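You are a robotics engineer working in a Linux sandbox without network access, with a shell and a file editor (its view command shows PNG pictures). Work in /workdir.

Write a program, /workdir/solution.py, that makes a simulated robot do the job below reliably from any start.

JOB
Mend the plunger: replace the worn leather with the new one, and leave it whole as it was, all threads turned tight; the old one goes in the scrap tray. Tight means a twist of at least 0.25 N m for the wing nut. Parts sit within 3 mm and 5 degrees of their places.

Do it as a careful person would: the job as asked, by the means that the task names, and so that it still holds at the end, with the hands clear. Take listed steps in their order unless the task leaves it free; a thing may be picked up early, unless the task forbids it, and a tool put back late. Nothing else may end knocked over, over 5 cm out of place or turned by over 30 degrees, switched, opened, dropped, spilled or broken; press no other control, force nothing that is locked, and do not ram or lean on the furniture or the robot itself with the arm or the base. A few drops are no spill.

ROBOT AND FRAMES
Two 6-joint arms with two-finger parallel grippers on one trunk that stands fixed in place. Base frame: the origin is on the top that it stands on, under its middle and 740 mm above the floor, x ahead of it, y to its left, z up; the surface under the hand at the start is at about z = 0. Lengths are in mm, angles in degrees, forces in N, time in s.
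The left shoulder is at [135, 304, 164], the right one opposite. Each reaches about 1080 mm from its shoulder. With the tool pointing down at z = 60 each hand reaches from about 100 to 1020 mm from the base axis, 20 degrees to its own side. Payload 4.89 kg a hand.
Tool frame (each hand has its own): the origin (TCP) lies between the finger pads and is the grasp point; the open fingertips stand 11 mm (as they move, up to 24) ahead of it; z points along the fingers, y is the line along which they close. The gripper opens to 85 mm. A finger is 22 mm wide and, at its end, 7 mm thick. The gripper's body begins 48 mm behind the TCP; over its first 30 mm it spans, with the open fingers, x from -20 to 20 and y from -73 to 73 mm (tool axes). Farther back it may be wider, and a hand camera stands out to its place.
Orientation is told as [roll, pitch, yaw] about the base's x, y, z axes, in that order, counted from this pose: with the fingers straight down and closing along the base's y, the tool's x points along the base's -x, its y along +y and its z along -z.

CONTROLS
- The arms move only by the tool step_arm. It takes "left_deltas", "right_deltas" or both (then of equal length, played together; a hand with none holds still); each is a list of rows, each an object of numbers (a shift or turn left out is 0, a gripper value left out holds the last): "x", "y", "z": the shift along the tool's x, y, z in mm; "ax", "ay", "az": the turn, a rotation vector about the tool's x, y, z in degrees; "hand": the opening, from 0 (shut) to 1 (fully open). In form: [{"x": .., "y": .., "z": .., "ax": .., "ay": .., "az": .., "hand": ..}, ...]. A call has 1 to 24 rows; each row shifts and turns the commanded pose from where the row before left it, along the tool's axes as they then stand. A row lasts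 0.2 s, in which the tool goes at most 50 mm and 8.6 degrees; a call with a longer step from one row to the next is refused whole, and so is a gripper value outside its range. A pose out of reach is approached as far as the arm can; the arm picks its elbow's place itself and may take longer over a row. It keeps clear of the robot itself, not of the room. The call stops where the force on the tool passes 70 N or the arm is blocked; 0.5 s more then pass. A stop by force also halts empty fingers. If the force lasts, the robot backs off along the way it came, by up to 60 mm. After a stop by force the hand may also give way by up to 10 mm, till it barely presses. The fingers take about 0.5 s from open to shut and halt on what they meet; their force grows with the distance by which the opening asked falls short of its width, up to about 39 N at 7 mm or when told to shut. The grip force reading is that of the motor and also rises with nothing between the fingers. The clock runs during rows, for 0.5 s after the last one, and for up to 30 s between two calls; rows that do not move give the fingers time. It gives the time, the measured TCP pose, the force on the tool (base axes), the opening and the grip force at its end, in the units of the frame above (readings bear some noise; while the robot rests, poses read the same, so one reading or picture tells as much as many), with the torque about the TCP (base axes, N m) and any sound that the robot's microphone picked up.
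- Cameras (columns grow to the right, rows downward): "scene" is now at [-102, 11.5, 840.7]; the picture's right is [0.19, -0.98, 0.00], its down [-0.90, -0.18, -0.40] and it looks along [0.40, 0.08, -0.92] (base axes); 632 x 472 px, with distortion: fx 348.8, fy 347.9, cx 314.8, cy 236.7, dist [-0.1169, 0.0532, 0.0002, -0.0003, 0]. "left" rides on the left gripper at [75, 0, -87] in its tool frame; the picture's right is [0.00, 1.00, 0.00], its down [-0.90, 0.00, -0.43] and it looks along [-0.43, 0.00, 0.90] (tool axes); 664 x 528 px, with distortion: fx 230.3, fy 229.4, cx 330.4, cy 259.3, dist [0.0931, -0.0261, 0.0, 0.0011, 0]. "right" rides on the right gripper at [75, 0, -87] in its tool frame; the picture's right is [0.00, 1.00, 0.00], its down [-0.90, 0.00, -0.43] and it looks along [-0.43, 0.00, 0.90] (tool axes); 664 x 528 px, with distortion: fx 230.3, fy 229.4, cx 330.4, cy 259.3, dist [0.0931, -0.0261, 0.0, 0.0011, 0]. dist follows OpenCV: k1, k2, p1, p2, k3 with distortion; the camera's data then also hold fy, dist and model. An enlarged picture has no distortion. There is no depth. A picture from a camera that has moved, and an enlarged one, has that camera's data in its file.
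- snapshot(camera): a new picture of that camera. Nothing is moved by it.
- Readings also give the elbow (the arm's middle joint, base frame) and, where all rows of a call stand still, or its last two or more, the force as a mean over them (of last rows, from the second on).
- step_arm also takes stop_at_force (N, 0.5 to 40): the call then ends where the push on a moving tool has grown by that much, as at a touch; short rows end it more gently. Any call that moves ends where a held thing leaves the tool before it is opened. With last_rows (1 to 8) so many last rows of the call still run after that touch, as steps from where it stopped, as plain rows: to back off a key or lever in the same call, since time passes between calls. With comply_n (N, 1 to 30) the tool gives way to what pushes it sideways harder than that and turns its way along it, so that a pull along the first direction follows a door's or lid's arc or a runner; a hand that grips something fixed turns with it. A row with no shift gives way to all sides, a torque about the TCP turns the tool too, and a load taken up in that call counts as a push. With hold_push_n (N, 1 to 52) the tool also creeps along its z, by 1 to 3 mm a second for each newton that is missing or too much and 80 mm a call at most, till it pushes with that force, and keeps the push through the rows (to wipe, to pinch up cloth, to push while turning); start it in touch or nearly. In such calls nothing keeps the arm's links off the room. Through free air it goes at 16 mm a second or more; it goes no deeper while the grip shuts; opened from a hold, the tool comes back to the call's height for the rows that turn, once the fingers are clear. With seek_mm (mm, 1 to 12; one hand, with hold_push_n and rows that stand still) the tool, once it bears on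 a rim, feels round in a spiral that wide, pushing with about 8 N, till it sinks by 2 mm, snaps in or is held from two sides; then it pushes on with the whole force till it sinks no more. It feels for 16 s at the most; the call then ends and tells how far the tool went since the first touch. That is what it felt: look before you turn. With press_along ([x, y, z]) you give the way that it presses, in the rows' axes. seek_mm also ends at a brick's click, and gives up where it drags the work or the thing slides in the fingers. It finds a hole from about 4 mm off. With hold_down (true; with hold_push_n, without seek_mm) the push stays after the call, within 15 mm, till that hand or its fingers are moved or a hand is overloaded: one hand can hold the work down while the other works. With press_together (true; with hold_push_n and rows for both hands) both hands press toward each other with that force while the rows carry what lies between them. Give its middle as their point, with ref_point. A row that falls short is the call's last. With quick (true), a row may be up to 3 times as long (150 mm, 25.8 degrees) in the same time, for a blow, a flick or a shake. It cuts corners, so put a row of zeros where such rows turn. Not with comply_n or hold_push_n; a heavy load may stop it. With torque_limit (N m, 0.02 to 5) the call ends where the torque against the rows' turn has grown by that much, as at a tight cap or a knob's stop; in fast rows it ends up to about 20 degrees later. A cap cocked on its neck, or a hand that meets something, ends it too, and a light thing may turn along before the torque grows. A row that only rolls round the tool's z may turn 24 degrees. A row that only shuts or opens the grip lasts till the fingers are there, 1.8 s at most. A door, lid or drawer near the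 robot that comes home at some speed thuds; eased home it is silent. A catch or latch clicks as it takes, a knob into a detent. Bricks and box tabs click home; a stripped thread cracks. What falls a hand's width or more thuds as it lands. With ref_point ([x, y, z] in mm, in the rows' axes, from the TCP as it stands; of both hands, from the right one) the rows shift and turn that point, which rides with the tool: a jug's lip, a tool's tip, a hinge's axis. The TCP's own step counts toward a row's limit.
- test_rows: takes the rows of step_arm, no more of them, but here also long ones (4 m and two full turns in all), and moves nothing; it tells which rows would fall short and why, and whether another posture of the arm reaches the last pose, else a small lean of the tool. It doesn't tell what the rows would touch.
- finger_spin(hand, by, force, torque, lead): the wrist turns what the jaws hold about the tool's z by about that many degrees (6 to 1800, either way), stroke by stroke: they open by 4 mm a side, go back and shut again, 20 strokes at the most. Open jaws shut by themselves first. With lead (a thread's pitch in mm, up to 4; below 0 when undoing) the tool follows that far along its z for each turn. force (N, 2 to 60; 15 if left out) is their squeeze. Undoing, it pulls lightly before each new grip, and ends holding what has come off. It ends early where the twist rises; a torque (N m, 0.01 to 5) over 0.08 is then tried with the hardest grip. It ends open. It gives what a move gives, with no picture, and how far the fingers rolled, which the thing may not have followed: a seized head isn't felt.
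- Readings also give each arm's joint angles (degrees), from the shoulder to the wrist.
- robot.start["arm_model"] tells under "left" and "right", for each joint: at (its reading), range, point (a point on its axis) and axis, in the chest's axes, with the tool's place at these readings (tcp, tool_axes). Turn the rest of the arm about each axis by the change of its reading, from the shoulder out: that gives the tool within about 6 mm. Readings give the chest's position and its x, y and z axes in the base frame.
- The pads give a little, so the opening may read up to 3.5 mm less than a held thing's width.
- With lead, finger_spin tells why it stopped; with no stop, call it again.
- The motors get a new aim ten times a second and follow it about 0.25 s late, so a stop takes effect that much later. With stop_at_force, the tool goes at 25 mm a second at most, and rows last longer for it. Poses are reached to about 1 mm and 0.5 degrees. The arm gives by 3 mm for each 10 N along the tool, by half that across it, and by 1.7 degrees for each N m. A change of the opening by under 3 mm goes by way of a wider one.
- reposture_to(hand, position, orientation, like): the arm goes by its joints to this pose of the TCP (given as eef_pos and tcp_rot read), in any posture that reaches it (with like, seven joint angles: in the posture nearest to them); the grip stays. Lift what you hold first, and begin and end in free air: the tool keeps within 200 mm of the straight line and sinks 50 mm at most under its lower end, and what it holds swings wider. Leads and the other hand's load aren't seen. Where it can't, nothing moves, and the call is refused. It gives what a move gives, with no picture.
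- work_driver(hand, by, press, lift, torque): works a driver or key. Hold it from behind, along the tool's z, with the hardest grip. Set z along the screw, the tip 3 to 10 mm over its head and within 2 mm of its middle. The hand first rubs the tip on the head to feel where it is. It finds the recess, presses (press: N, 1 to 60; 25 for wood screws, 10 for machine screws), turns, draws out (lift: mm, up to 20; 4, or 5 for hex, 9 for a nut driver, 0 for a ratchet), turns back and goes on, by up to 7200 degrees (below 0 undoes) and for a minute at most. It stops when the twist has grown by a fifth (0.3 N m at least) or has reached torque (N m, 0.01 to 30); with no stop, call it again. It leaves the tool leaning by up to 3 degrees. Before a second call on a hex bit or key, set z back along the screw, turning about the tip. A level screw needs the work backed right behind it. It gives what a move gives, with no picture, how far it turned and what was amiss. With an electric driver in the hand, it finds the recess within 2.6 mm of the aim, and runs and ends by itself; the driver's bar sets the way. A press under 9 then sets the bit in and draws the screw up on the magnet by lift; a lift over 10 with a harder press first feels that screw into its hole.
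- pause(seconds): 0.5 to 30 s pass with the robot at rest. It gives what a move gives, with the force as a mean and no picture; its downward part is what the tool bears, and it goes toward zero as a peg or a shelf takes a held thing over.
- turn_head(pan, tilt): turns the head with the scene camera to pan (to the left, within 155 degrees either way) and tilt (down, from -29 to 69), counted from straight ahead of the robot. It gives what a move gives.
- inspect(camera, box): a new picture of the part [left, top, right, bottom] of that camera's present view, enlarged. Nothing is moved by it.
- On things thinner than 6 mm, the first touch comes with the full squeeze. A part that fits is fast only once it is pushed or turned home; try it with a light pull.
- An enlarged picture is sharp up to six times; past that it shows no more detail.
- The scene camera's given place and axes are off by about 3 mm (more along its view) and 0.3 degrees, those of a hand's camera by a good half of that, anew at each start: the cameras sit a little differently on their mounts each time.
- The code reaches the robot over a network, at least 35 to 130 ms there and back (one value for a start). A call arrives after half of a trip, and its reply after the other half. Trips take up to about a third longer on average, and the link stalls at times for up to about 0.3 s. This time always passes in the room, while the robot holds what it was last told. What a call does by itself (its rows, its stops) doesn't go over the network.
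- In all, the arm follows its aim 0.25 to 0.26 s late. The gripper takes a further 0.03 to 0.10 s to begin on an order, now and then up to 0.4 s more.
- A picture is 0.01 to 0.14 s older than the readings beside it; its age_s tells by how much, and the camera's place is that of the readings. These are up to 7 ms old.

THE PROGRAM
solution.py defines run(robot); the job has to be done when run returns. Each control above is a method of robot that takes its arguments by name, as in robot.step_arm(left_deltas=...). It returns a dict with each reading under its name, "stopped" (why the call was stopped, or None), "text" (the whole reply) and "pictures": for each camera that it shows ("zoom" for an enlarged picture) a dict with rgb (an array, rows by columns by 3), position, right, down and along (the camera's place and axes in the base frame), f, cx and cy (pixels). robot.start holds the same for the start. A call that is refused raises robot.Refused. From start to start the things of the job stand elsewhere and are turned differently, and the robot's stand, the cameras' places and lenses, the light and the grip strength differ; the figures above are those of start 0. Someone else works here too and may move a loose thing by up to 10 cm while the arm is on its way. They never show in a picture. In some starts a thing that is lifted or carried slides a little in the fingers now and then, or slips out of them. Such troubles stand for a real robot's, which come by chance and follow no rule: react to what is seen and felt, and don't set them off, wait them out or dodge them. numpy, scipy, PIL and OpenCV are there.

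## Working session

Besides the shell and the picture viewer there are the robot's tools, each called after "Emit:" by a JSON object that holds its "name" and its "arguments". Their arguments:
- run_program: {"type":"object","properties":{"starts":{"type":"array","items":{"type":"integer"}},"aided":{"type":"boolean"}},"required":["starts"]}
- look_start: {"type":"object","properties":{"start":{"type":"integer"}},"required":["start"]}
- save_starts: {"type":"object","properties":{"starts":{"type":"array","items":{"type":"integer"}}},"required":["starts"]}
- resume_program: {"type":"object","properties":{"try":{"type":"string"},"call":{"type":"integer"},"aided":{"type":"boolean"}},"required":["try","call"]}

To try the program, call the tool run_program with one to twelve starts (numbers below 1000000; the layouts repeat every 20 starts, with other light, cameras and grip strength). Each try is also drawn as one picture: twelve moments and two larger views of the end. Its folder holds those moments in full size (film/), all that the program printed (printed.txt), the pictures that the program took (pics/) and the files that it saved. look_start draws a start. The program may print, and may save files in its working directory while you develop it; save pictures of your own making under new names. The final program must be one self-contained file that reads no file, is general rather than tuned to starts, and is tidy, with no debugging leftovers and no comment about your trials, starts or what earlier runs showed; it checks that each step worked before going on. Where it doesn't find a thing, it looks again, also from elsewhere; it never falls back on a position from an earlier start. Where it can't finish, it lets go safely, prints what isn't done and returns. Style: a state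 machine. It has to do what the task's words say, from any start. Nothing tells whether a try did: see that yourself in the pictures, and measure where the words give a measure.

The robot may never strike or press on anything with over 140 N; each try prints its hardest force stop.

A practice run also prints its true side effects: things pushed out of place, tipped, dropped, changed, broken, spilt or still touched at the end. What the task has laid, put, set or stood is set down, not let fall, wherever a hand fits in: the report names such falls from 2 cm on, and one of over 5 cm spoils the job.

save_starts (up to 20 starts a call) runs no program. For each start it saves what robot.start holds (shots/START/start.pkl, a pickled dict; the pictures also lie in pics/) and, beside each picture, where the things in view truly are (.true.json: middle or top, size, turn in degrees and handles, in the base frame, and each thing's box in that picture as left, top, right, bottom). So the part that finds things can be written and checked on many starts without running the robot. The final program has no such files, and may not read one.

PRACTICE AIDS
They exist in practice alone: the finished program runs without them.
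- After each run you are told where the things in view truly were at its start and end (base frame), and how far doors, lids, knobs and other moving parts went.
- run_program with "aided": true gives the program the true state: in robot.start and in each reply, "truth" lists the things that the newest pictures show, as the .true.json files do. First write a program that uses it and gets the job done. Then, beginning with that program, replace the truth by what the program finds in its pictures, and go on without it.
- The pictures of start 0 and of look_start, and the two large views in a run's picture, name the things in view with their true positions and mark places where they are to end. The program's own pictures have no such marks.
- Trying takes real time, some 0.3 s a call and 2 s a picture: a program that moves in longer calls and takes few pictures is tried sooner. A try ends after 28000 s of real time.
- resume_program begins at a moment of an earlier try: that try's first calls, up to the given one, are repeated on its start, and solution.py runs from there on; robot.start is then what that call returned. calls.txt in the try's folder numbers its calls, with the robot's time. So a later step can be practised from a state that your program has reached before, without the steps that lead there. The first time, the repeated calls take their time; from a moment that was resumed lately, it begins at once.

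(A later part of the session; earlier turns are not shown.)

Emit:
{"name": "run_program", "arguments": {"starts": [1,2,3,4,5,7,8,9], "aided": true}}

```text
start 1: the program ran to its end; ended at 199 s after 129 calls; force stops 0; side effects: plunger leather is still touched; picture: runs/011_start1/film.png
truly, at the start (base frame, mm): new leather middle [264.0, 137.0, 8.0], turned 153.0 degrees; scrap tray top [178.0, -136.0, 4.0], turned -111.0 degrees; pump barrel middle [612.0, 430.0, 140.0], turned -55.0 degrees; leaflet middle [574.0, -56.0, 133.0], turned -102.0 degrees
truly, at the end (base frame, mm): new leather middle [252.0, 1.0, 138.0], turned -103.0 degrees; follower middle [176.0, -135.0, 21.0], turned -90.0 degrees; wing nut middle [360.0, 0.0, 11.0], turned 158.0 degrees; worn leather middle [177.0, -135.0, 12.0], turned -90.0 degrees; scrap tray top [178.0, -136.0, 4.0], turned -111.0 degrees; scrap tray middle [178.0, -136.0, 11.0], turned -111.0 degrees; leaflet middle [574.0, -56.0, 133.0], turned -102.0 degrees; woven grip middle [93.0, -263.0, 28.0], turned -54.0 degrees
0.3, 84.5] [-0.1, -0.1, 0.0] F [-0.2, -0.2, -0.2] Tz -0.03 op 55.9 35.2 worn leather [250.0, 0.0, 72.0] y-90.0 t0 rel [ 1.1 -0.3 12.5] 
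carry 143.7 [176.7, -137.4, 198.8] [0.2, 0.0, 0.1] F [0.3, -0.2, -0.7] Tz -0.02 op 55.9 34.5 worn leather [175.0, -138.0, 186.0] y-90.0 t0 rel [ 1.7 -0.6 12.8] 
carry 145.1 [178.0, -136.2, 152.6] [0.2, 0.0, 0.1] F [-0.6, -0.4, -0.9] Tz 0.04 op 55.9 34.6 worn leather [177.0, -136.0, 140.0] y-90.0 t0 rel [ 1.   0.2 12.6] 
carry 146.4 [178.4, -136.4, 34.6] [-0.2, -0.3, 0.1] F [0.0, 1.2, -1.6] Tz -0.03 op 55.9 35.0 worn leather [177.0, -136.0, 22.0] y-90.0 t0 rel [ 1.5  0.4 12.6] 
down 148.4 [178.6, -135.0, 24.8] [-0.1, -0.2, 0.1] F [0.7, -0.2, -0.5] Tz 0.02 op 55.9 34.8 worn leather [177.0, -135.0, 12.0] y-90.0 t0 rel [ 1.6  0.  12.8] 
released 149.8 [177.3, -134.7, 70.5] [0.1, 0.3, -0.4] F [0.1, -0.6, -0.2] Tz -0.02 op 72.7 0.1 worn leather [177.0, -135.0, 12.0] y-90.0 t0 rel [-0.  -0.4 58.5] 
grip 161.2 [264.6, 137.9, 21.9] [-0.3, 0.4, -95.9] F [0.7, 0.5, 0.6] Tz 0.04 op 56.0 35.1 new leather [264.0, 137.0, 8.0] y153.0 t0 rel [-1.1 -0.4 13.9] 
carry 165.2 [250.5, 1.1, 153.1] [-0.4, -0.4, 0.2] F [0.4, -0.8, 0.9] Tz -0.01 op 55.3 33.8 new leather [252.0, 1.0, 140.0] y-104.0 t1 rel [-1.4 -0.  13.1] 
over 167.8 [250.4, 0.0, 148.2] [-0.2, -0.2, 0.1] F [0.4, -0.8, 0.6] Tz -0.01 op 55.3 33.0 new leather [251.0, 0.0, 135.0] y-104.0 t1 rel [-0.6  0.  13.2] 
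seated 172.7 [250.4, 0.6, 93.0] [-0.2, -0.1, 0.1] F [-0.2, -1.0, 0.9] Tz 0.01 op 55.3 32.7 new leather [251.0, 1.0, 80.0] y-103.0 t2 rel [-0.6  0.4 13. ] 
over 176.3 [249.7, 0.9, 148.5] [0.2, 0.2, 0.1] F [0.1, 0.7, -0.2] Tz -0.04 op 55.3 32.7 new leather [250.0, 1.0, 135.0] y-103.0 t2 rel [-0.3  0.1 13.5] 
seated 180.9 [250.4, 1.8, 94.2] [0.1, 0.2, 0.1] F [0.5, -0.2, 0.6] Tz -0.01 op 55.3 31.8 new leather [251.0, 2.0, 81.0] y-103.0 t2 rel [-0.6  0.2 13.2] 
over 184.5 [249.8, -0.0, 147.9] [0.3, -0.2, -0.4] F [0.3, 1.3, -0.4] Tz -0.04 op 55.3 32.8 new leather [251.0, 0.0, 134.0] y-104.0 t2 rel [-1.2 -0.1 13.9] 
seated 189.1 [250.6, 0.9, 94.0] [0.3, -0.2, -0.4] F [-0.2, -0.3, 0.5] Tz -0.02 op 55.3 32.8 new leather [252.0, 1.0, 80.0] y-104.0 t2 rel [-1.4  0.  14. ] 
over 192.7 [250.0, 0.4, 148.3] [-0.1, 0.2, 0.1] F [-0.6, 0.1, -0.6] Tz 0.04 op 55.3 32.9 new leather [251.0, 0.0, 135.0] y-103.0 t2 rel [-1.  -0.4 13.3] 
seated 197.3 [250.3, 0.5, 93.2] [-0.2, 0.2, 0.1] F [0.3, -1.7, 1.7] Tz -0.01 op 55.3 32.9 new leather [251.0, 1.0, 79.0] y-103.0 t2 rel [-0.8  0.5 14.2] 
GAVE UP no fit

start 2: the program ran to its end; ended at 337 s after 227 calls; force stops 0; side effects: none; picture: runs/011_start2/film.png
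truly, at the start (base frame, mm): leaflet middle [473.0, 85.0, 133.0], turned -80.0 degrees; pump barrel middle [562.0, 430.0, 140.0], turned -55.0 degrees
truly, at the end (base frame, mm): new leather middle [200.0, 0.0, 72.0], turned 61.0 degrees; follower middle [200.0, 0.0, 81.0], turned 58.0 degrees; wing nut middle [200.0, 0.0, 105.0], turned -102.0 degrees; worn leather middle [277.0, -272.0, 12.0], turned -80.0 degrees; scrap tray top [278.0, -271.0, 4.0], turned -69.0 degrees; leaflet middle [473.0, 85.0, 133.0], turned -80.0 degrees; scrap tray middle [278.0, -271.0, 11.0], turned -69.0 degrees; woven grip middle [3.0, -311.0, 28.0], turned -64.0 degrees
F [0.6, -0.5, 3.5] Tz 0.0 op 16.4 39.9 wing nut [200.0, 0.0, 105.0] y56.0 t0 rel [-0.1  0.1 16.5] 
STOP stopped in row 4 (right hand): the torque grew by the amount asked; the commanded pose is now the measured one
do11 310.9 [199.9, -0.2, 121.1] [-0.2, -0.1, 148.2] F [-0.2, 0.0, -0.6] Tz -0.18 op 15.7 40.3 wing nut [200.0, 0.0, 105.0] y-10.0 t0 rel [ 0.  -0.2 16.1] 
more 312.5 [199.8, -0.1, 121.1] [-0.2, -0.1, 140.8] F [-0.7, -1.1, 1.2] Tz 0.15 op 15.9 39.5 wing nut [200.0, 0.0, 105.0] y-14.0 t0 rel [ 0.1 -0.1 16.1] 
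more 314.1 [199.8, -0.1, 121.1] [-0.2, -0.1, 132.7] F [0.6, 0.2, 0.2] Tz 0.17 op 15.9 39.5 wing nut [200.0, 0.0, 105.0] y-21.0 t0 rel [ 0.1 -0.2 16.1] 
more 316.4 [199.8, -0.1, 121.1] [-0.2, -0.1, 124.9] F [-0.3, -0.8, 1.0] Tz 0.15 op 15.9 39.7 wing nut [200.0, 0.0, 105.0] y-29.0 t0 rel [ 0.1 -0.2 16.1] 
more 318.1 [199.8, -0.1, 121.1] [-0.2, -0.1, 117.0] F [-0.2, 0.5, -1.1] Tz 0.27 op 15.9 39.8 wing nut [200.0, 0.0, 105.0] y-36.0 t0 rel [ 0.  -0.2 16.1] 
more 319.7 [199.8, -0.1, 121.1] [-0.2, 0.0, 109.1] F [0.5, 0.2, -0.5] Tz 0.29 op 15.9 39.7 wing nut [200.0, 0.0, 105.0] y-44.0 t0 rel [-0.  -0.2 16.1] 
more 321.2 [199.8, -0.0, 121.1] [-0.2, 0.0, 101.4] F [0.7, -1.1, -0.1] Tz 0.26 op 16.3 40.0 wing nut [200.0, 0.0, 105.0] y-50.0 t0 rel [ 0.  -0.1 16.1] 
more 322.8 [199.8, -0.1, 121.1] [-0.1, 0.0, 93.5] F [0.5, 0.9, 0.4] Tz 0.66 op 16.3 39.6 wing nut [200.0, 0.0, 105.0] y-58.0 t0 rel [-0.1 -0.2 16.1] 
more 324.3 [199.9, -0.0, 121.1] [-0.1, 0.0, 85.6] F [-0.1, 0.1, -1.2] Tz 0.62 op 16.3 39.9 wing nut [200.0, 0.0, 105.0] y-65.0 t0 rel [-0.  -0.1 16.1] 
more 325.9 [199.8, -0.0, 121.1] [-0.1, 0.1, 77.8] F [0.5, -1.8, 0.3] Tz 0.81 op 16.8 39.9 wing nut [200.0, 0.0, 105.0] y-72.0 t0 rel [-0.1 -0.2 16.1] 
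more 327.5 [199.8, -0.1, 121.2] [-0.1, -0.3, 70.1] F [1.2, 2.4, 0.1] Tz 0.92 op 17.1 39.5 wing nut [200.0, 0.0, 105.0] y-80.0 t0 rel [-0.1 -0.1 16.2] 
more 329.0 [199.8, -0.1, 121.2] [-0.1, -0.2, 62.3] F [1.5, 0.0, 0.0] Tz 1.03 op 17.1 39.9 wing nut [200.0, 0.0, 105.0] y-87.0 t0 rel [-0.1 -0.1 16.2] 
more 330.6 [199.9, -0.1, 121.2] [0.0, -0.2, 54.3] F [0.9, -1.4, 0.3] Tz 1.08 op 17.5 40.5 wing nut [200.0, 0.0, 105.0] y-94.0 t0 rel [-0.1 -0.  16.2] 
more 332.1 [199.9, -0.0, 121.3] [0.0, -0.1, 46.6] F [0.1, -3.9, 0.0] Tz 1.23 op 17.9 40.7 wing nut [200.0, 0.0, 105.0] y-101.0 t0 rel [-0.  -0.1 16.3] 
released 334.4 [200.0, 0.4, 165.8] [0.0, -0.2, 44.6] F [-0.1, 0.6, 0.2] Tz 0.0 op 53.4 0.1 wing nut [200.0, 0.0, 105.0] y-102.0 t0 rel [ 0.5 -0.3 60.8]

start 3: the program ran to its end; ended at 358 s after 241 calls; force stops 0; side effects: none; picture: runs/011_start3/film.png
truly, at the start (base frame, mm): new leather middle [282.0, 34.0, 8.0], turned 23.0 degrees; scrap tray top [220.0, -160.0, 4.0], turned -95.0 degrees; pump barrel middle [562.0, 480.0, 140.0], turned -55.0 degrees; leaflet middle [546.0, 44.0, 133.0], turned -74.0 degrees
truly, at the end (base frame, mm): new leather middle [200.0, 50.0, 72.0], turned -150.0 degrees; follower middle [200.0, 51.0, 81.0], turned 83.0 degrees; wing nut middle [200.0, 50.0, 105.0], turned 96.0 degrees; worn leather middle [219.0, -159.0, 12.0], turned -89.0 degrees; scrap tray top [220.0, -160.0, 4.0], turned -95.0 degrees; scrap tray middle [220.0, -160.0, 11.0], turned -95.0 degrees; leaflet middle [546.0, 44.0, 133.0], turned -74.0 degrees; woven grip middle [10.0, -270.0, 28.0], turned -77.0 degrees
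.2, 0.0] Tz 0.1 op 15.5 34.1 wing nut [200.0, 50.0, 105.0] y-110.0 t0 rel [ 0.4 -0.1 15.3] 
STOP stopped in row 4 (right hand): the torque grew by the amount asked; the commanded pose is now the measured one
do11 331.4 [199.8, 49.8, 120.0] [-0.1, -0.5, 160.9] F [0.0, -0.3, 0.2] Tz -0.19 op 15.5 34.1 wing nut [200.0, 50.0, 105.0] y-177.0 t0 rel [ 0.3 -0.2 15. ] 
more 332.9 [199.8, 49.8, 119.9] [0.0, -0.4, 153.2] F [-0.6, -0.9, 1.5] Tz 0.17 op 16.2 33.7 wing nut [200.0, 50.0, 105.0] y179.0 t0 rel [ 0.2 -0.3 14.9] 
more 334.5 [199.8, 49.8, 119.9] [0.0, -0.4, 145.2] F [0.3, -0.2, 0.5] Tz 0.19 op 16.2 34.0 wing nut [200.0, 50.0, 105.0] y171.0 t0 rel [ 0.2 -0.3 14.9] 
more 336.1 [199.9, 49.8, 119.9] [0.0, -0.4, 137.6] F [1.3, 0.1, 0.3] Tz 0.21 op 16.2 34.3 wing nut [200.0, 50.0, 105.0] y164.0 t0 rel [ 0.  -0.2 14.9] 
more 337.7 [199.9, 49.8, 119.9] [0.0, -0.4, 129.7] F [1.0, 0.1, 0.5] Tz 0.21 op 16.2 33.8 wing nut [200.0, 50.0, 105.0] y157.0 t0 rel [ 0.  -0.2 14.9] 
more 339.2 [199.9, 49.8, 119.9] [0.0, -0.3, 121.8] F [-0.1, -0.2, -1.3] Tz 0.36 op 16.6 33.7 wing nut [200.0, 50.0, 105.0] y150.0 t0 rel [-0.  -0.2 14.9] 
more 340.8 [199.9, 49.8, 119.8] [0.1, -0.2, 113.9] F [0.3, 1.3, 0.3] Tz 0.43 op 16.6 33.8 wing nut [200.0, 50.0, 105.0] y143.0 t0 rel [-0.1 -0.2 14.8] 
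more 342.4 [199.9, 49.8, 119.8] [0.1, -0.1, 106.2] F [0.0, -1.2, 0.5] Tz 0.55 op 16.8 33.7 wing nut [200.0, 50.0, 105.0] y136.0 t0 rel [-0.1 -0.2 14.8] 
more 344.0 [199.9, 49.8, 119.8] [0.0, -0.1, 98.2] F [1.5, -1.8, 0.8] Tz 0.65 op 16.8 33.5 wing nut [200.0, 50.0, 105.0] y128.0 t0 rel [-0.2 -0.1 14.8] 
more 345.5 [199.9, 49.7, 119.7] [0.2, -0.2, 90.5] F [0.6, -0.5, 0.5] Tz 0.76 op 17.5 33.9 wing nut [200.0, 50.0, 105.0] y121.0 t0 rel [-0.2 -0.2 14.7] 
more 347.1 [199.9, 49.7, 119.6] [0.1, -0.2, 82.6] F [0.6, 0.5, -0.2] Tz 0.88 op 17.5 33.7 wing nut [200.0, 50.0, 105.0] y114.0 t0 rel [-0.3 -0.1 14.6] 
more 349.4 [199.9, 49.8, 119.5] [0.1, 0.0, 74.5] F [1.3, 0.3, -6.2] Tz 0.9 op 17.7 33.7 wing nut [200.0, 50.0, 105.0] y106.0 t0 rel [-0.2 -0.1 14.5] 
more 351.0 [200.2, 50.0, 119.2] [0.3, -0.2, 66.9] F [0.4, 0.0, -5.0] Tz 1.04 op 19.6 34.0 wing nut [200.0, 50.0, 105.0] y102.0 t0 rel [ 0.1  0.1 14.2] 
more 352.6 [200.2, 50.1, 119.3] [0.2, 0.2, 59.0] F [1.7, 2.0, -6.8] Tz 1.17 op 20.7 34.2 wing nut [200.0, 50.0, 105.0] y96.0 t0 rel [ 0.1  0.1 14.3] 
released 355.2 [200.1, 49.6, 164.8] [0.0, -0.1, 57.1] F [-0.8, -0.4, -0.3] Tz -0.01 op 53.3 0.0 wing nut [200.0, 50.0, 105.0] y96.0 t0 rel [-0.2  0.3 59.8]

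start 4: the program ran to its end; ended at 350 s after 233 calls; force stops 0; side effects: none; picture: runs/011_start4/film.png
truly, at the start (base frame, mm): new leather middle [354.0, 318.0, 8.0], turned 145.0 degrees; follower middle [300.0, 150.0, 81.0], turned -90.0 degrees; wing nut middle [300.0, 150.0, 105.0], turned -90.0 degrees; worn leather middle [300.0, 150.0, 72.0], turned -90.0 degrees; leaflet middle [595.0, 58.0, 133.0], turned -106.0 degrees; pump barrel middle [662.0, 580.0, 140.0], turned -55.0 degrees; scrap tray middle [251.0, -24.0, 11.0], turned -58.0 degrees
truly, at the end (base frame, mm): new leather middle [300.0, 150.0, 72.0], turned 143.0 degrees; follower middle [300.0, 151.0, 81.0], turned -86.0 degrees; wing nut middle [300.0, 150.0, 105.0], turned 86.0 degrees; worn leather middle [251.0, -23.0, 12.0], turned -90.0 degrees; scrap tray top [251.0, -24.0, 4.0], turned -58.0 degrees; scrap tray middle [251.0, -24.0, 11.0], turned -58.0 degrees; leaflet middle [595.0, 58.0, 133.0], turned -106.0 degrees; woven grip middle [110.0, -170.0, 28.0], turned -77.0 degrees
 nut [300.0, 150.0, 105.0] y-115.0 t0 rel [ 0.5  0.  16.7] 
STOP stopped in row 4 (right hand): the torque grew by the amount asked; the commanded pose is now the measured one
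do11 325.0 [299.3, 150.2, 122.0] [-0.3, -0.1, 150.7] F [0.3, 1.1, 0.0] Tz -0.1 op 15.6 30.0 wing nut [300.0, 150.0, 105.0] y173.0 t0 rel [ 0.7 -0.1 17. ] 
more 326.6 [299.6, 150.2, 121.9] [-0.3, -0.1, 143.2] F [1.2, 0.6, 0.1] Tz 0.15 op 16.3 30.3 wing nut [300.0, 150.0, 105.0] y169.0 t0 rel [ 0.5  0.  16.9] 
more 328.2 [299.7, 150.1, 121.9] [-0.3, -0.1, 135.3] F [-0.4, 1.2, 0.9] Tz 0.19 op 16.3 29.8 wing nut [300.0, 150.0, 105.0] y162.0 t0 rel [ 0.3 -0.1 16.9] 
more 329.8 [299.8, 150.1, 121.9] [-0.3, -0.1, 127.3] F [3.0, 0.5, -0.7] Tz 0.23 op 16.3 30.3 wing nut [300.0, 150.0, 105.0] y155.0 t0 rel [ 0.2 -0.  16.9] 
more 331.4 [299.7, 150.1, 121.9] [-0.4, -0.1, 119.3] F [2.6, 1.9, 0.5] Tz 0.33 op 16.3 29.7 wing nut [300.0, 150.0, 105.0] y147.0 t0 rel [ 0.3 -0.1 16.9] 
more 332.9 [299.7, 150.1, 121.9] [-0.4, -0.1, 111.5] F [3.8, 1.7, -0.4] Tz 0.34 op 16.4 30.1 wing nut [300.0, 150.0, 105.0] y140.0 t0 rel [ 0.2 -0.1 16.9] 
more 334.5 [299.8, 150.0, 121.8] [-0.4, -0.3, 103.4] F [4.0, -0.3, 0.1] Tz 0.39 op 16.4 29.9 wing nut [300.0, 150.0, 105.0] y133.0 t0 rel [ 0.1 -0.1 16.8] 
more 336.1 [299.9, 150.0, 121.8] [-0.2, -0.3, 95.7] F [1.3, -0.2, -0.9] Tz 0.46 op 16.7 29.2 wing nut [300.0, 150.0, 105.0] y125.0 t0 rel [ 0.1 -0.  16.8] 
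more 337.7 [299.9, 150.1, 121.8] [-0.2, -0.2, 88.1] F [1.1, -1.7, 0.4] Tz 0.55 op 16.7 29.7 wing nut [300.0, 150.0, 105.0] y118.0 t0 rel [ 0.2 -0.  16.8] 
more 339.3 [299.9, 150.0, 121.8] [-0.1, -0.2, 80.2] F [1.4, 0.7, -0.1] Tz 0.76 op 17.2 29.6 wing nut [300.0, 150.0, 105.0] y111.0 t0 rel [ 0.  -0.1 16.8] 
more 340.9 [300.0, 150.0, 121.8] [0.0, -0.3, 72.4] F [1.0, -0.5, 0.6] Tz 0.88 op 17.5 29.8 wing nut [300.0, 150.0, 105.0] y104.0 t0 rel [ 0.1  0.  16.8] 
more 342.4 [299.9, 150.2, 121.7] [0.1, -0.3, 64.5] F [0.7, 0.8, -0.4] Tz 0.93 op 18.5 30.1 wing nut [300.0, 150.0, 105.0] y98.0 t0 rel [ 0.2 -0.2 16.7] 
more 344.0 [300.0, 150.4, 121.7] [0.1, -0.3, 56.7] F [0.9, -1.0, 1.3] Tz 1.05 op 20.0 30.0 wing nut [300.0, 150.0, 105.0] y92.0 t0 rel [ 0.4 -0.2 16.7] 
more 345.6 [300.0, 150.5, 121.7] [0.1, -0.3, 48.8] F [0.0, -1.1, 0.2] Tz 1.18 op 21.2 29.5 wing nut [300.0, 150.0, 105.0] y86.0 t0 rel [ 0.5 -0.4 16.7] 
released 347.0 [299.6, 150.2, 167.1] [0.0, 0.0, 46.6] F [0.4, -0.2, -0.7] Tz 0.02 op 53.0 0.3 wing nut [300.0, 150.0, 105.0] y86.0 t0 rel [-0.1 -0.4 62.1]

start 5: the program ran to its end; ended at 381 s after 248 calls; force stops 0; side effects: none; picture: runs/011_start5/film.png
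truly, at the start (base frame, mm): new leather middle [260.0, 250.0, 8.0], turned -178.0 degrees; follower middle [250.0, 100.0, 81.0], turned -90.0 degrees; worn leather middle [250.0, 100.0, 72.0], turned -90.0 degrees; scrap tray top [334.0, -115.0, 4.0], turned -59.0 degrees; pump barrel middle [612.0, 530.0, 140.0], turned -55.0 degrees; leaflet middle [597.0, 106.0, 133.0], turned -107.0 degrees; scrap tray middle [334.0, -115.0, 11.0], turned -59.0 degrees
truly, at the end (base frame, mm): new leather middle [250.0, 100.0, 72.0], turned 179.0 degrees; follower middle [250.0, 100.0, 81.0], turned -96.0 degrees; wing nut middle [250.0, 100.0, 105.0], turned 168.0 degrees; worn leather middle [335.0, -114.0, 12.0], turned -90.0 degrees; scrap tray top [334.0, -115.0, 4.0], turned -59.0 degrees; scrap tray middle [334.0, -115.0, 11.0], turned -59.0 degrees; leaflet middle [597.0, 106.0, 133.0], turned -107.0 degrees; woven grip middle [60.0, -220.0, 28.0], turned -77.0 degrees
 rel [ 0.3  0.  16. ] 
more 351.9 [250.2, 100.3, 120.9] [0.0, 0.0, 66.7] F [0.7, 0.8, 0.5] Tz 0.19 op 16.8 38.8 wing nut [250.0, 100.0, 105.0] y-116.0 t0 rel [ 0.4  0.1 15.9] 
more 353.5 [250.2, 100.3, 120.9] [0.0, 0.0, 58.7] F [0.4, 1.1, -0.2] Tz 0.07 op 16.8 39.3 wing nut [250.0, 100.0, 105.0] y-116.0 t0 rel [ 0.4  0.  15.9] 
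more 355.2 [250.2, 100.3, 120.9] [0.0, 0.0, 50.2] F [-0.2, 0.7, -0.5] Tz -0.11 op 16.6 38.9 wing nut [250.0, 100.0, 105.0] y-116.0 t0 rel [ 0.4 -0.  15.9] 
more 357.6 [250.0, 100.0, 120.9] [0.0, 0.1, 42.4] F [-1.6, 0.2, -0.2] Tz 0.04 op 15.7 38.5 wing nut [250.0, 100.0, 105.0] y-116.0 t0 rel [-0.   0.  15.9] 
more 359.2 [250.1, 100.1, 121.0] [0.0, 0.1, 34.9] F [-0.7, 0.0, 0.4] Tz 0.18 op 16.3 39.5 wing nut [250.0, 100.0, 105.0] y-119.0 t0 rel [ 0.1 -0.  16. ] 
more 360.9 [250.1, 100.1, 121.0] [0.0, 0.1, 27.0] F [0.3, 1.4, 0.6] Tz 0.23 op 16.3 39.1 wing nut [250.0, 100.0, 105.0] y-126.0 t0 rel [ 0.1 -0.  16. ] 
more 362.5 [250.1, 100.0, 121.0] [0.1, 0.0, 19.0] F [-0.8, 3.5, 0.5] Tz 0.32 op 16.3 39.0 wing nut [250.0, 100.0, 105.0] y-134.0 t0 rel [ 0.1  0.  16. ] 
more 364.2 [250.0, 100.0, 121.0] [0.1, 0.0, 11.2] F [-0.4, -1.0, -0.5] Tz 0.34 op 16.4 38.4 wing nut [250.0, 100.0, 105.0] y-141.0 t0 rel [-0. -0. 16.] 
more 365.8 [250.0, 100.0, 121.0] [0.1, -0.1, 3.4] F [1.5, 1.3, 0.3] Tz 0.41 op 16.4 38.7 wing nut [250.0, 100.0, 105.0] y-148.0 t0 rel [ 0. -0. 16.] 
more 367.4 [250.0, 100.1, 121.0] [0.1, -0.1, -4.5] F [-0.6, -1.2, -0.4] Tz 0.55 op 16.4 38.8 wing nut [250.0, 100.0, 105.0] y-155.0 t0 rel [ 0.  -0.1 16. ] 
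more 369.1 [250.0, 100.1, 121.0] [0.1, -0.1, -12.2] F [1.7, 1.8, -0.1] Tz 0.69 op 17.0 38.5 wing nut [250.0, 100.0, 105.0] y-163.0 t0 rel [ 0.  -0.1 16. ] 
more 370.7 [250.0, 100.1, 121.0] [0.0, -0.2, -20.0] F [2.7, 0.8, -0.3] Tz 0.72 op 17.0 39.1 wing nut [250.0, 100.0, 105.0] y-170.0 t0 rel [ 0.  -0.1 16. ] 
more 372.4 [250.0, 100.1, 121.0] [0.0, -0.2, -27.9] F [2.6, 0.0, -0.5] Tz 0.86 op 17.1 39.0 wing nut [250.0, 100.0, 105.0] y-177.0 t0 rel [ 0.  -0.1 16. ] 
more 374.0 [250.0, 100.1, 121.1] [0.1, -0.3, -35.8] F [-0.9, -2.2, -0.5] Tz 1.08 op 17.6 38.7 wing nut [250.0, 100.0, 105.0] y175.0 t0 rel [ 0.  -0.1 16.1] 
more 375.7 [250.0, 100.2, 121.1] [0.1, -0.3, -43.5] F [0.8, -1.1, 1.2] Tz 1.24 op 17.6 39.1 wing nut [250.0, 100.0, 105.0] y168.0 t0 rel [-0.1 -0.2 16.1] 
released 378.1 [250.9, 101.7, 165.7] [0.0, 0.4, -45.6] F [0.7, 0.0, -0.1] Tz -0.03 op 53.1 0.0 wing nut [250.0, 100.0, 105.0] y168.0 t0 rel [-1.  -1.8 60.7]

start 7: the program ran to its end; ended at 232 s after 158 calls; force stops 0; side effects: plunger follower is still touched; picture: runs/011_start7/film.png
truly, at the start (base frame, mm): new leather middle [325.0, 174.0, 8.0], turned -163.0 degrees; follower middle [300.0, 0.0, 81.0], turned -90.0 degrees; wing nut middle [300.0, 0.0, 105.0], turned -90.0 degrees; worn leather middle [300.0, 0.0, 72.0], turned -90.0 degrees; scrap tray top [370.0, -153.0, 4.0], turned -64.0 degrees; leaflet middle [620.0, -78.0, 133.0], turned -104.0 degrees; pump barrel middle [662.0, 430.0, 140.0], turned -55.0 degrees; scrap tray middle [370.0, -153.0, 11.0], turned -64.0 degrees
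truly, at the end (base frame, mm): new leather middle [300.0, 0.0, 72.0], turned -163.0 degrees; follower middle [300.0, 2.0, 123.0], turned -75.0 degrees; wing nut middle [207.0, 54.0, 11.0], turned -35.0 degrees; worn leather middle [370.0, -152.0, 12.0], turned -90.0 degrees; scrap tray top [370.0, -153.0, 4.0], turned -64.0 degrees; scrap tray middle [370.0, -153.0, 11.0], turned -64.0 degrees; leaflet middle [620.0, -78.0, 133.0], turned -104.0 degrees; woven grip middle [116.0, -310.0, 28.0], turned -68.0 degrees
r [325.0, 174.0, 8.0] y-163.0 t0 rel [-1.   0.  15.1] 
carry 170.0 [299.6, -1.5, 152.9] [-0.2, 0.1, 0.0] F [1.0, 0.3, -0.5] Tz 0.0 op 55.6 42.9 new leather [301.0, -1.0, 138.0] y-163.0 t1 rel [-1.4  0.6 14.9] 
over 170.8 [300.4, 0.2, 147.9] [0.2, 0.2, 0.0] F [-0.1, 0.0, 0.3] Tz 0.0 op 55.6 42.5 new leather [301.0, 0.0, 133.0] y-163.0 t1 rel [-0.7 -0.3 14.9] 
seated 175.3 [301.0, 0.4, 96.2] [0.2, 0.1, 0.0] F [-0.6, 0.1, 0.7] Tz 0.02 op 55.6 42.6 new leather [302.0, 1.0, 81.0] y-163.0 t1 rel [-1.   0.5 15.2] 
over 178.9 [298.9, 0.6, 148.1] [-0.2, -0.1, 0.0] F [-0.6, 0.7, -1.0] Tz 0.01 op 55.6 42.5 new leather [300.0, 1.0, 133.0] y-163.0 t1 rel [-1.1  0.5 15.1] 
seated 184.1 [298.4, -0.6, 87.2] [0.2, -0.3, 0.0] F [0.6, 0.5, 0.6] Tz 0.02 op 55.6 42.9 new leather [300.0, -1.0, 72.0] y-163.0 t0 rel [-1.5 -0.5 15.2] 
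released 185.3 [297.9, -1.7, 134.9] [-0.2, 0.1, 0.0] F [0.2, -0.5, 0.3] Tz -0.02 op 72.3 0.1 new leather [300.0, -1.0, 72.0] y-163.0 t0 rel [-2.2  0.9 62.9] 
grip 197.8 [407.7, 62.0, 37.8] [0.3, -0.1, -150.4] F [0.5, 1.2, 0.1] Tz 0.02 op 26.7 43.5 follower [408.0, 62.0, 13.0] y126.0 t0 rel [ 0.3  0.  24.8] 
carry 205.2 [299.3, -0.7, 153.2] [0.1, 0.0, 0.0] F [0.1, 0.3, -1.4] Tz 0.03 op 25.9 43.0 follower [299.0, -1.0, 124.0] y-76.0 t0 rel [ 0.3 -0.4 29.2] 
over 207.6 [300.8, 0.4, 148.9] [0.1, 0.0, 0.1] F [1.6, 0.3, -1.3] Tz 0.0 op 25.9 42.9 follower [301.0, 0.0, 120.0] y-75.0 t0 rel [-0.2 -0.5 28.9] 
seated 211.1 [300.5, -0.6, 110.2] [0.2, 0.0, 0.1] F [-1.4, 0.6, 0.5] Tz 0.03 op 25.9 42.6 follower [300.0, -1.0, 81.0] y-75.0 t0 rel [ 0.5 -0.5 29.2] 
over 214.3 [299.6, -0.6, 148.1] [-0.3, 0.0, 0.1] F [0.4, 0.4, -1.7] Tz 0.0 op 25.9 42.7 follower [299.0, -1.0, 119.0] y-75.0 t0 rel [ 0.6 -0.2 29.1] 
seated 217.7 [300.4, 0.1, 110.2] [0.0, -0.1, 0.1] F [0.1, -0.2, 1.1] Tz -0.01 op 25.9 42.9 follower [300.0, 0.0, 81.0] y-75.0 t0 rel [ 0.5 -0.1 29.2] 
over 220.9 [299.7, 0.0, 148.3] [0.0, 0.2, -0.2] F [0.0, 0.2, -0.6] Tz 0.02 op 25.9 42.6 follower [300.0, 0.0, 119.0] y-76.0 t0 rel [-0.4  0.  29.3] 
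seated 224.4 [300.0, 0.5, 110.1] [0.0, 0.2, -0.2] F [0.1, -0.3, 0.6] Tz -0.04 op 25.9 43.0 follower [300.0, 0.0, 81.0] y-76.0 t0 rel [-0.1 -0.5 29.1] 
over 227.6 [299.9, 0.7, 148.8] [0.0, -0.1, -0.1] F [-0.2, -1.1, -1.3] Tz 0.03 op 25.9 42.4 follower [300.0, 1.0, 120.0] y-76.0 t0 rel [-0.   0.3 28.8] 
seated 231.1 [299.7, -0.1, 110.0] [0.0, -0.1, -0.1] F [-0.9, 0.4, 0.5] Tz 0.02 op 25.9 43.0 follower [300.0, 0.0, 81.0] y-76.0 t0 rel [-0.2  0.1 29. ] 
GAVE UP no fit

start 8: the program ran to its end; ended at 320 s after 218 calls; force stops 0; side effects: none; picture: runs/011_start8/film.png
truly, at the start (base frame, mm): new leather middle [484.0, 18.0, 8.0], turned 67.0 degrees; follower middle [300.0, 0.0, 81.0], turned -90.0 degrees; wing nut middle [300.0, 0.0, 105.0], turned -90.0 degrees; worn leather middle [300.0, 0.0, 72.0], turned -90.0 degrees; scrap tray top [286.0, -215.0, 4.0], turned -105.0 degrees; leaflet middle [679.0, 5.0, 133.0], turned -82.0 degrees
truly, at the end (base frame, mm): new leather middle [300.0, 0.0, 72.0], turned 63.0 degrees; follower middle [300.0, 0.0, 81.0], turned -95.0 degrees; wing nut middle [300.0, 0.0, 105.0], turned 97.0 degrees; worn leather middle [286.0, -215.0, 12.0], turned -81.0 degrees; scrap tray top [286.0, -215.0, 4.0], turned -105.0 degrees; scrap tray middle [286.0, -215.0, 11.0], turned -105.0 degrees; leaflet middle [679.0, 5.0, 133.0], turned -82.0 degrees; woven grip middle [116.0, -310.0, 28.0], turned -68.0 degrees
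 [0.1, -0.1, 31.9] F [-0.5, -0.9, 0.0] Tz 0.11 op 15.6 36.5 wing nut [300.0, 0.0, 105.0] y-125.0 t0 rel [-0.3  0.1 15. ] 
STOP stopped in row 3 (right hand): the torque grew by the amount asked; the commanded pose is now the measured one
do11 295.5 [300.1, -0.1, 121.2] [0.0, 0.0, 162.4] F [0.0, -0.5, 0.5] Tz -0.11 op 15.5 35.5 wing nut [300.0, 0.0, 105.0] y-175.0 t0 rel [-0.1 -0.1 16.2] 
more 297.1 [300.0, -0.0, 121.2] [0.0, 0.0, 155.1] F [1.3, 1.0, -0.3] Tz 0.15 op 15.7 36.2 wing nut [300.0, 0.0, 105.0] y-179.0 t0 rel [ 0.   0.  16.2] 
more 298.6 [299.9, -0.0, 121.2] [0.0, 0.0, 147.0] F [0.3, 0.4, 0.6] Tz 0.12 op 15.7 35.8 wing nut [300.0, 0.0, 105.0] y173.0 t0 rel [ 0.1 -0.1 16.2] 
more 300.2 [299.9, -0.0, 121.2] [0.0, 0.0, 139.1] F [-1.0, -0.9, 0.3] Tz 0.29 op 15.7 35.8 wing nut [300.0, 0.0, 105.0] y166.0 t0 rel [ 0.1 -0.1 16.2] 
more 301.8 [299.9, -0.0, 121.1] [0.0, 0.0, 131.2] F [-1.2, -0.7, 0.3] Tz 0.37 op 15.7 36.0 wing nut [300.0, 0.0, 105.0] y159.0 t0 rel [ 0.1 -0.1 16.1] 
more 303.4 [299.9, -0.0, 121.1] [0.0, 0.0, 123.3] F [0.1, 0.1, 0.3] Tz 0.41 op 16.5 35.7 wing nut [300.0, 0.0, 105.0] y152.0 t0 rel [ 0.1 -0.1 16.1] 
more 304.9 [299.9, -0.0, 121.1] [0.0, 0.1, 115.4] F [0.4, 0.3, 0.3] Tz 0.51 op 16.5 35.8 wing nut [300.0, 0.0, 105.0] y144.0 t0 rel [ 0.  -0.1 16.1] 
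more 306.5 [299.8, 0.1, 121.1] [-0.1, 0.1, 107.8] F [0.1, -1.1, -0.2] Tz 0.54 op 16.5 36.1 wing nut [300.0, 0.0, 105.0] y137.0 t0 rel [ 0.1 -0.1 16.1] 
more 308.1 [299.8, 0.1, 121.1] [-0.1, 0.2, 99.7] F [0.7, 0.3, 0.5] Tz 0.78 op 16.9 35.9 wing nut [300.0, 0.0, 105.0] y130.0 t0 rel [ 0.1 -0.2 16.1] 
more 309.7 [299.8, 0.1, 121.0] [-0.1, 0.2, 92.0] F [0.0, 1.3, -0.5] Tz 0.9 op 17.4 35.9 wing nut [300.0, 0.0, 105.0] y122.0 t0 rel [ 0.1 -0.2 16. ] 
more 311.3 [299.8, 0.1, 121.0] [-0.2, 0.2, 84.3] F [0.1, -0.8, 0.2] Tz 0.86 op 17.4 35.6 wing nut [300.0, 0.0, 105.0] y115.0 t0 rel [ 0.  -0.2 16. ] 
more 312.9 [299.9, 0.1, 121.0] [-0.2, 0.2, 76.7] F [1.1, -0.8, 0.7] Tz 1.02 op 17.7 35.6 wing nut [300.0, 0.0, 105.0] y108.0 t0 rel [ 0.  -0.1 16. ] 
more 314.4 [299.9, 0.1, 121.0] [-0.1, 0.2, 68.5] F [1.3, 0.6, 0.0] Tz 1.15 op 18.1 36.1 wing nut [300.0, 0.0, 105.0] y100.0 t0 rel [ 0.  -0.1 16. ] 
more 316.0 [300.0, 0.7, 120.5] [-0.2, 0.1, 60.9] F [0.9, 3.4, 0.9] Tz 1.19 op 20.5 35.5 wing nut [300.0, 0.0, 105.0] y97.0 t0 rel [ 0.6 -0.3 15.5] 
released 317.3 [299.2, -0.8, 165.8] [0.1, -0.4, 58.4] F [-0.4, -0.2, -0.1] Tz -0.04 op 53.1 0.1 wing nut [300.0, 0.0, 105.0] y97.0 t0 rel [-0.7 -0.4 60.8]

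start 9: the program ran to its end; ended at 358 s after 231 calls; force stops 0; side effects: none; picture: runs/011_start9/film.png
truly, at the start (base frame, mm): new leather middle [390.0, 358.0, 8.0], turned -19.0 degrees; follower middle [300.0, 150.0, 81.0], turned -90.0 degrees; wing nut middle [300.0, 150.0, 105.0], turned -90.0 degrees; worn leather middle [300.0, 150.0, 72.0], turned -90.0 degrees; scrap tray top [261.0, -22.0, 4.0], turned -123.0 degrees; pump barrel middle [662.0, 580.0, 140.0], turned -55.0 degrees; leaflet middle [597.0, 79.0, 133.0], turned -100.0 degrees; scrap tray middle [261.0, -22.0, 11.0], turned -123.0 degrees
truly, at the end (base frame, mm): new leather middle [300.0, 150.0, 72.0], turned -22.0 degrees; follower middle [300.0, 150.0, 81.0], turned -96.0 degrees; wing nut middle [300.0, 150.0, 105.0], turned 85.0 degrees; worn leather middle [260.0, -22.0, 12.0], turned -90.0 degrees; scrap tray top [261.0, -22.0, 4.0], turned -123.0 degrees; scrap tray middle [261.0, -22.0, 11.0], turned -123.0 degrees; leaflet middle [597.0, 79.0, 133.0], turned -100.0 degrees; woven grip middle [110.0, -170.0, 28.0], turned -77.0 degrees
p 15.4 31.4 wing nut [300.0, 150.0, 105.0] y-115.0 t0 rel [ 0.2  0.1 16.3] 
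STOP stopped in row 4 (right hand): the torque grew by the amount asked; the commanded pose is now the measured one
do11 331.9 [300.2, 149.7, 121.0] [0.0, 0.0, 150.1] F [0.2, 0.6, 0.9] Tz -0.11 op 15.8 31.5 wing nut [300.0, 150.0, 105.0] y172.0 t0 rel [-0.3 -0.2 16. ] 
more 333.6 [300.0, 149.8, 121.0] [0.0, 0.0, 142.6] F [0.1, 0.3, 0.8] Tz 0.12 op 16.2 32.1 wing nut [300.0, 150.0, 105.0] y169.0 t0 rel [-0.1 -0.2 16. ] 
more 335.2 [300.0, 149.8, 121.0] [0.0, -0.1, 134.5] F [-0.1, 1.1, -0.1] Tz 0.13 op 16.2 32.0 wing nut [300.0, 150.0, 105.0] y161.0 t0 rel [-0.1 -0.1 16. ] 
more 336.8 [300.0, 149.8, 121.0] [0.0, -0.1, 126.8] F [-1.0, 0.2, 0.6] Tz 0.28 op 16.2 32.0 wing nut [300.0, 150.0, 105.0] y154.0 t0 rel [-0.1 -0.1 16. ] 
more 338.4 [300.0, 149.9, 121.0] [0.1, 0.0, 118.7] F [-3.0, -0.6, -0.6] Tz 0.28 op 16.2 31.6 wing nut [300.0, 150.0, 105.0] y147.0 t0 rel [-0.1 -0.1 16. ] 
more 340.1 [300.1, 149.9, 120.9] [0.3, 0.1, 110.9] F [-3.1, 0.8, 0.5] Tz 0.36 op 16.3 31.9 wing nut [300.0, 150.0, 105.0] y139.0 t0 rel [-0.2 -0.  15.9] 
more 341.7 [300.0, 149.8, 120.9] [0.2, 0.0, 103.2] F [-1.3, 1.0, 0.0] Tz 0.51 op 16.3 31.7 wing nut [300.0, 150.0, 105.0] y132.0 t0 rel [-0.2 -0.1 15.9] 
more 343.3 [299.9, 149.9, 120.9] [0.1, 0.1, 95.1] F [0.4, -0.2, 0.5] Tz 0.54 op 16.9 31.8 wing nut [300.0, 150.0, 105.0] y125.0 t0 rel [-0.1 -0.1 15.9] 
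more 344.9 [299.9, 149.9, 120.9] [0.0, 0.0, 87.5] F [0.5, -1.7, 0.3] Tz 0.56 op 16.9 32.3 wing nut [300.0, 150.0, 105.0] y118.0 t0 rel [-0.1 -0.1 15.9] 
more 346.6 [299.9, 149.9, 120.9] [0.0, 0.0, 79.7] F [1.2, 0.0, 0.5] Tz 0.77 op 17.1 31.9 wing nut [300.0, 150.0, 105.0] y110.0 t0 rel [-0.1 -0.1 15.9] 
more 348.2 [299.9, 149.9, 120.9] [-0.1, 0.1, 71.9] F [-0.1, -1.6, 2.1] Tz 0.77 op 17.1 31.8 wing nut [300.0, 150.0, 105.0] y103.0 t0 rel [-0.2 -0.  15.9] 
more 349.8 [299.9, 150.0, 120.9] [-0.1, 0.1, 63.9] F [1.0, 0.7, 0.7] Tz 1.03 op 17.7 31.5 wing nut [300.0, 150.0, 105.0] y95.0 t0 rel [-0.1 -0.1 15.9] 
more 351.4 [299.9, 149.9, 120.8] [0.0, 0.1, 56.0] F [-2.6, 2.3, 0.1] Tz 1.1 op 19.3 31.8 wing nut [300.0, 150.0, 105.0] y91.0 t0 rel [-0.2 -0.  15.8] 
more 353.1 [299.9, 149.4, 120.7] [0.3, 0.1, 48.0] F [-2.9, -0.4, 0.8] Tz 1.02 op 21.4 32.1 wing nut [300.0, 150.0, 105.0] y85.0 t0 rel [-0.5  0.2 15.7] 
released 354.4 [301.0, 150.0, 166.9] [-0.4, 0.0, 46.1] F [-0.1, 0.2, -0.2] Tz 0.03 op 52.8 0.1 wing nut [300.0, 150.0, 105.0] y85.0 t0 rel [ 0.7  1.2 61.9]
```

```bash
cd /workdir; ls; ls runs
```

```text
a1.py
dat.py
e1.py
e2.py
e3.py
e4.py
e5.py
e6.py
e7.py
lib0.py
mk.sh
mont.py
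pics
runs
shots
solution.py
start0
tmp
002_start1
003_start0
004_start0
005_start0
006_start0
007_start0
008_start0
009_start0
010_start0
010_start6
011_start1
011_start2
011_start3
011_start4
011_start5
011_start7
011_start8
011_start9
```

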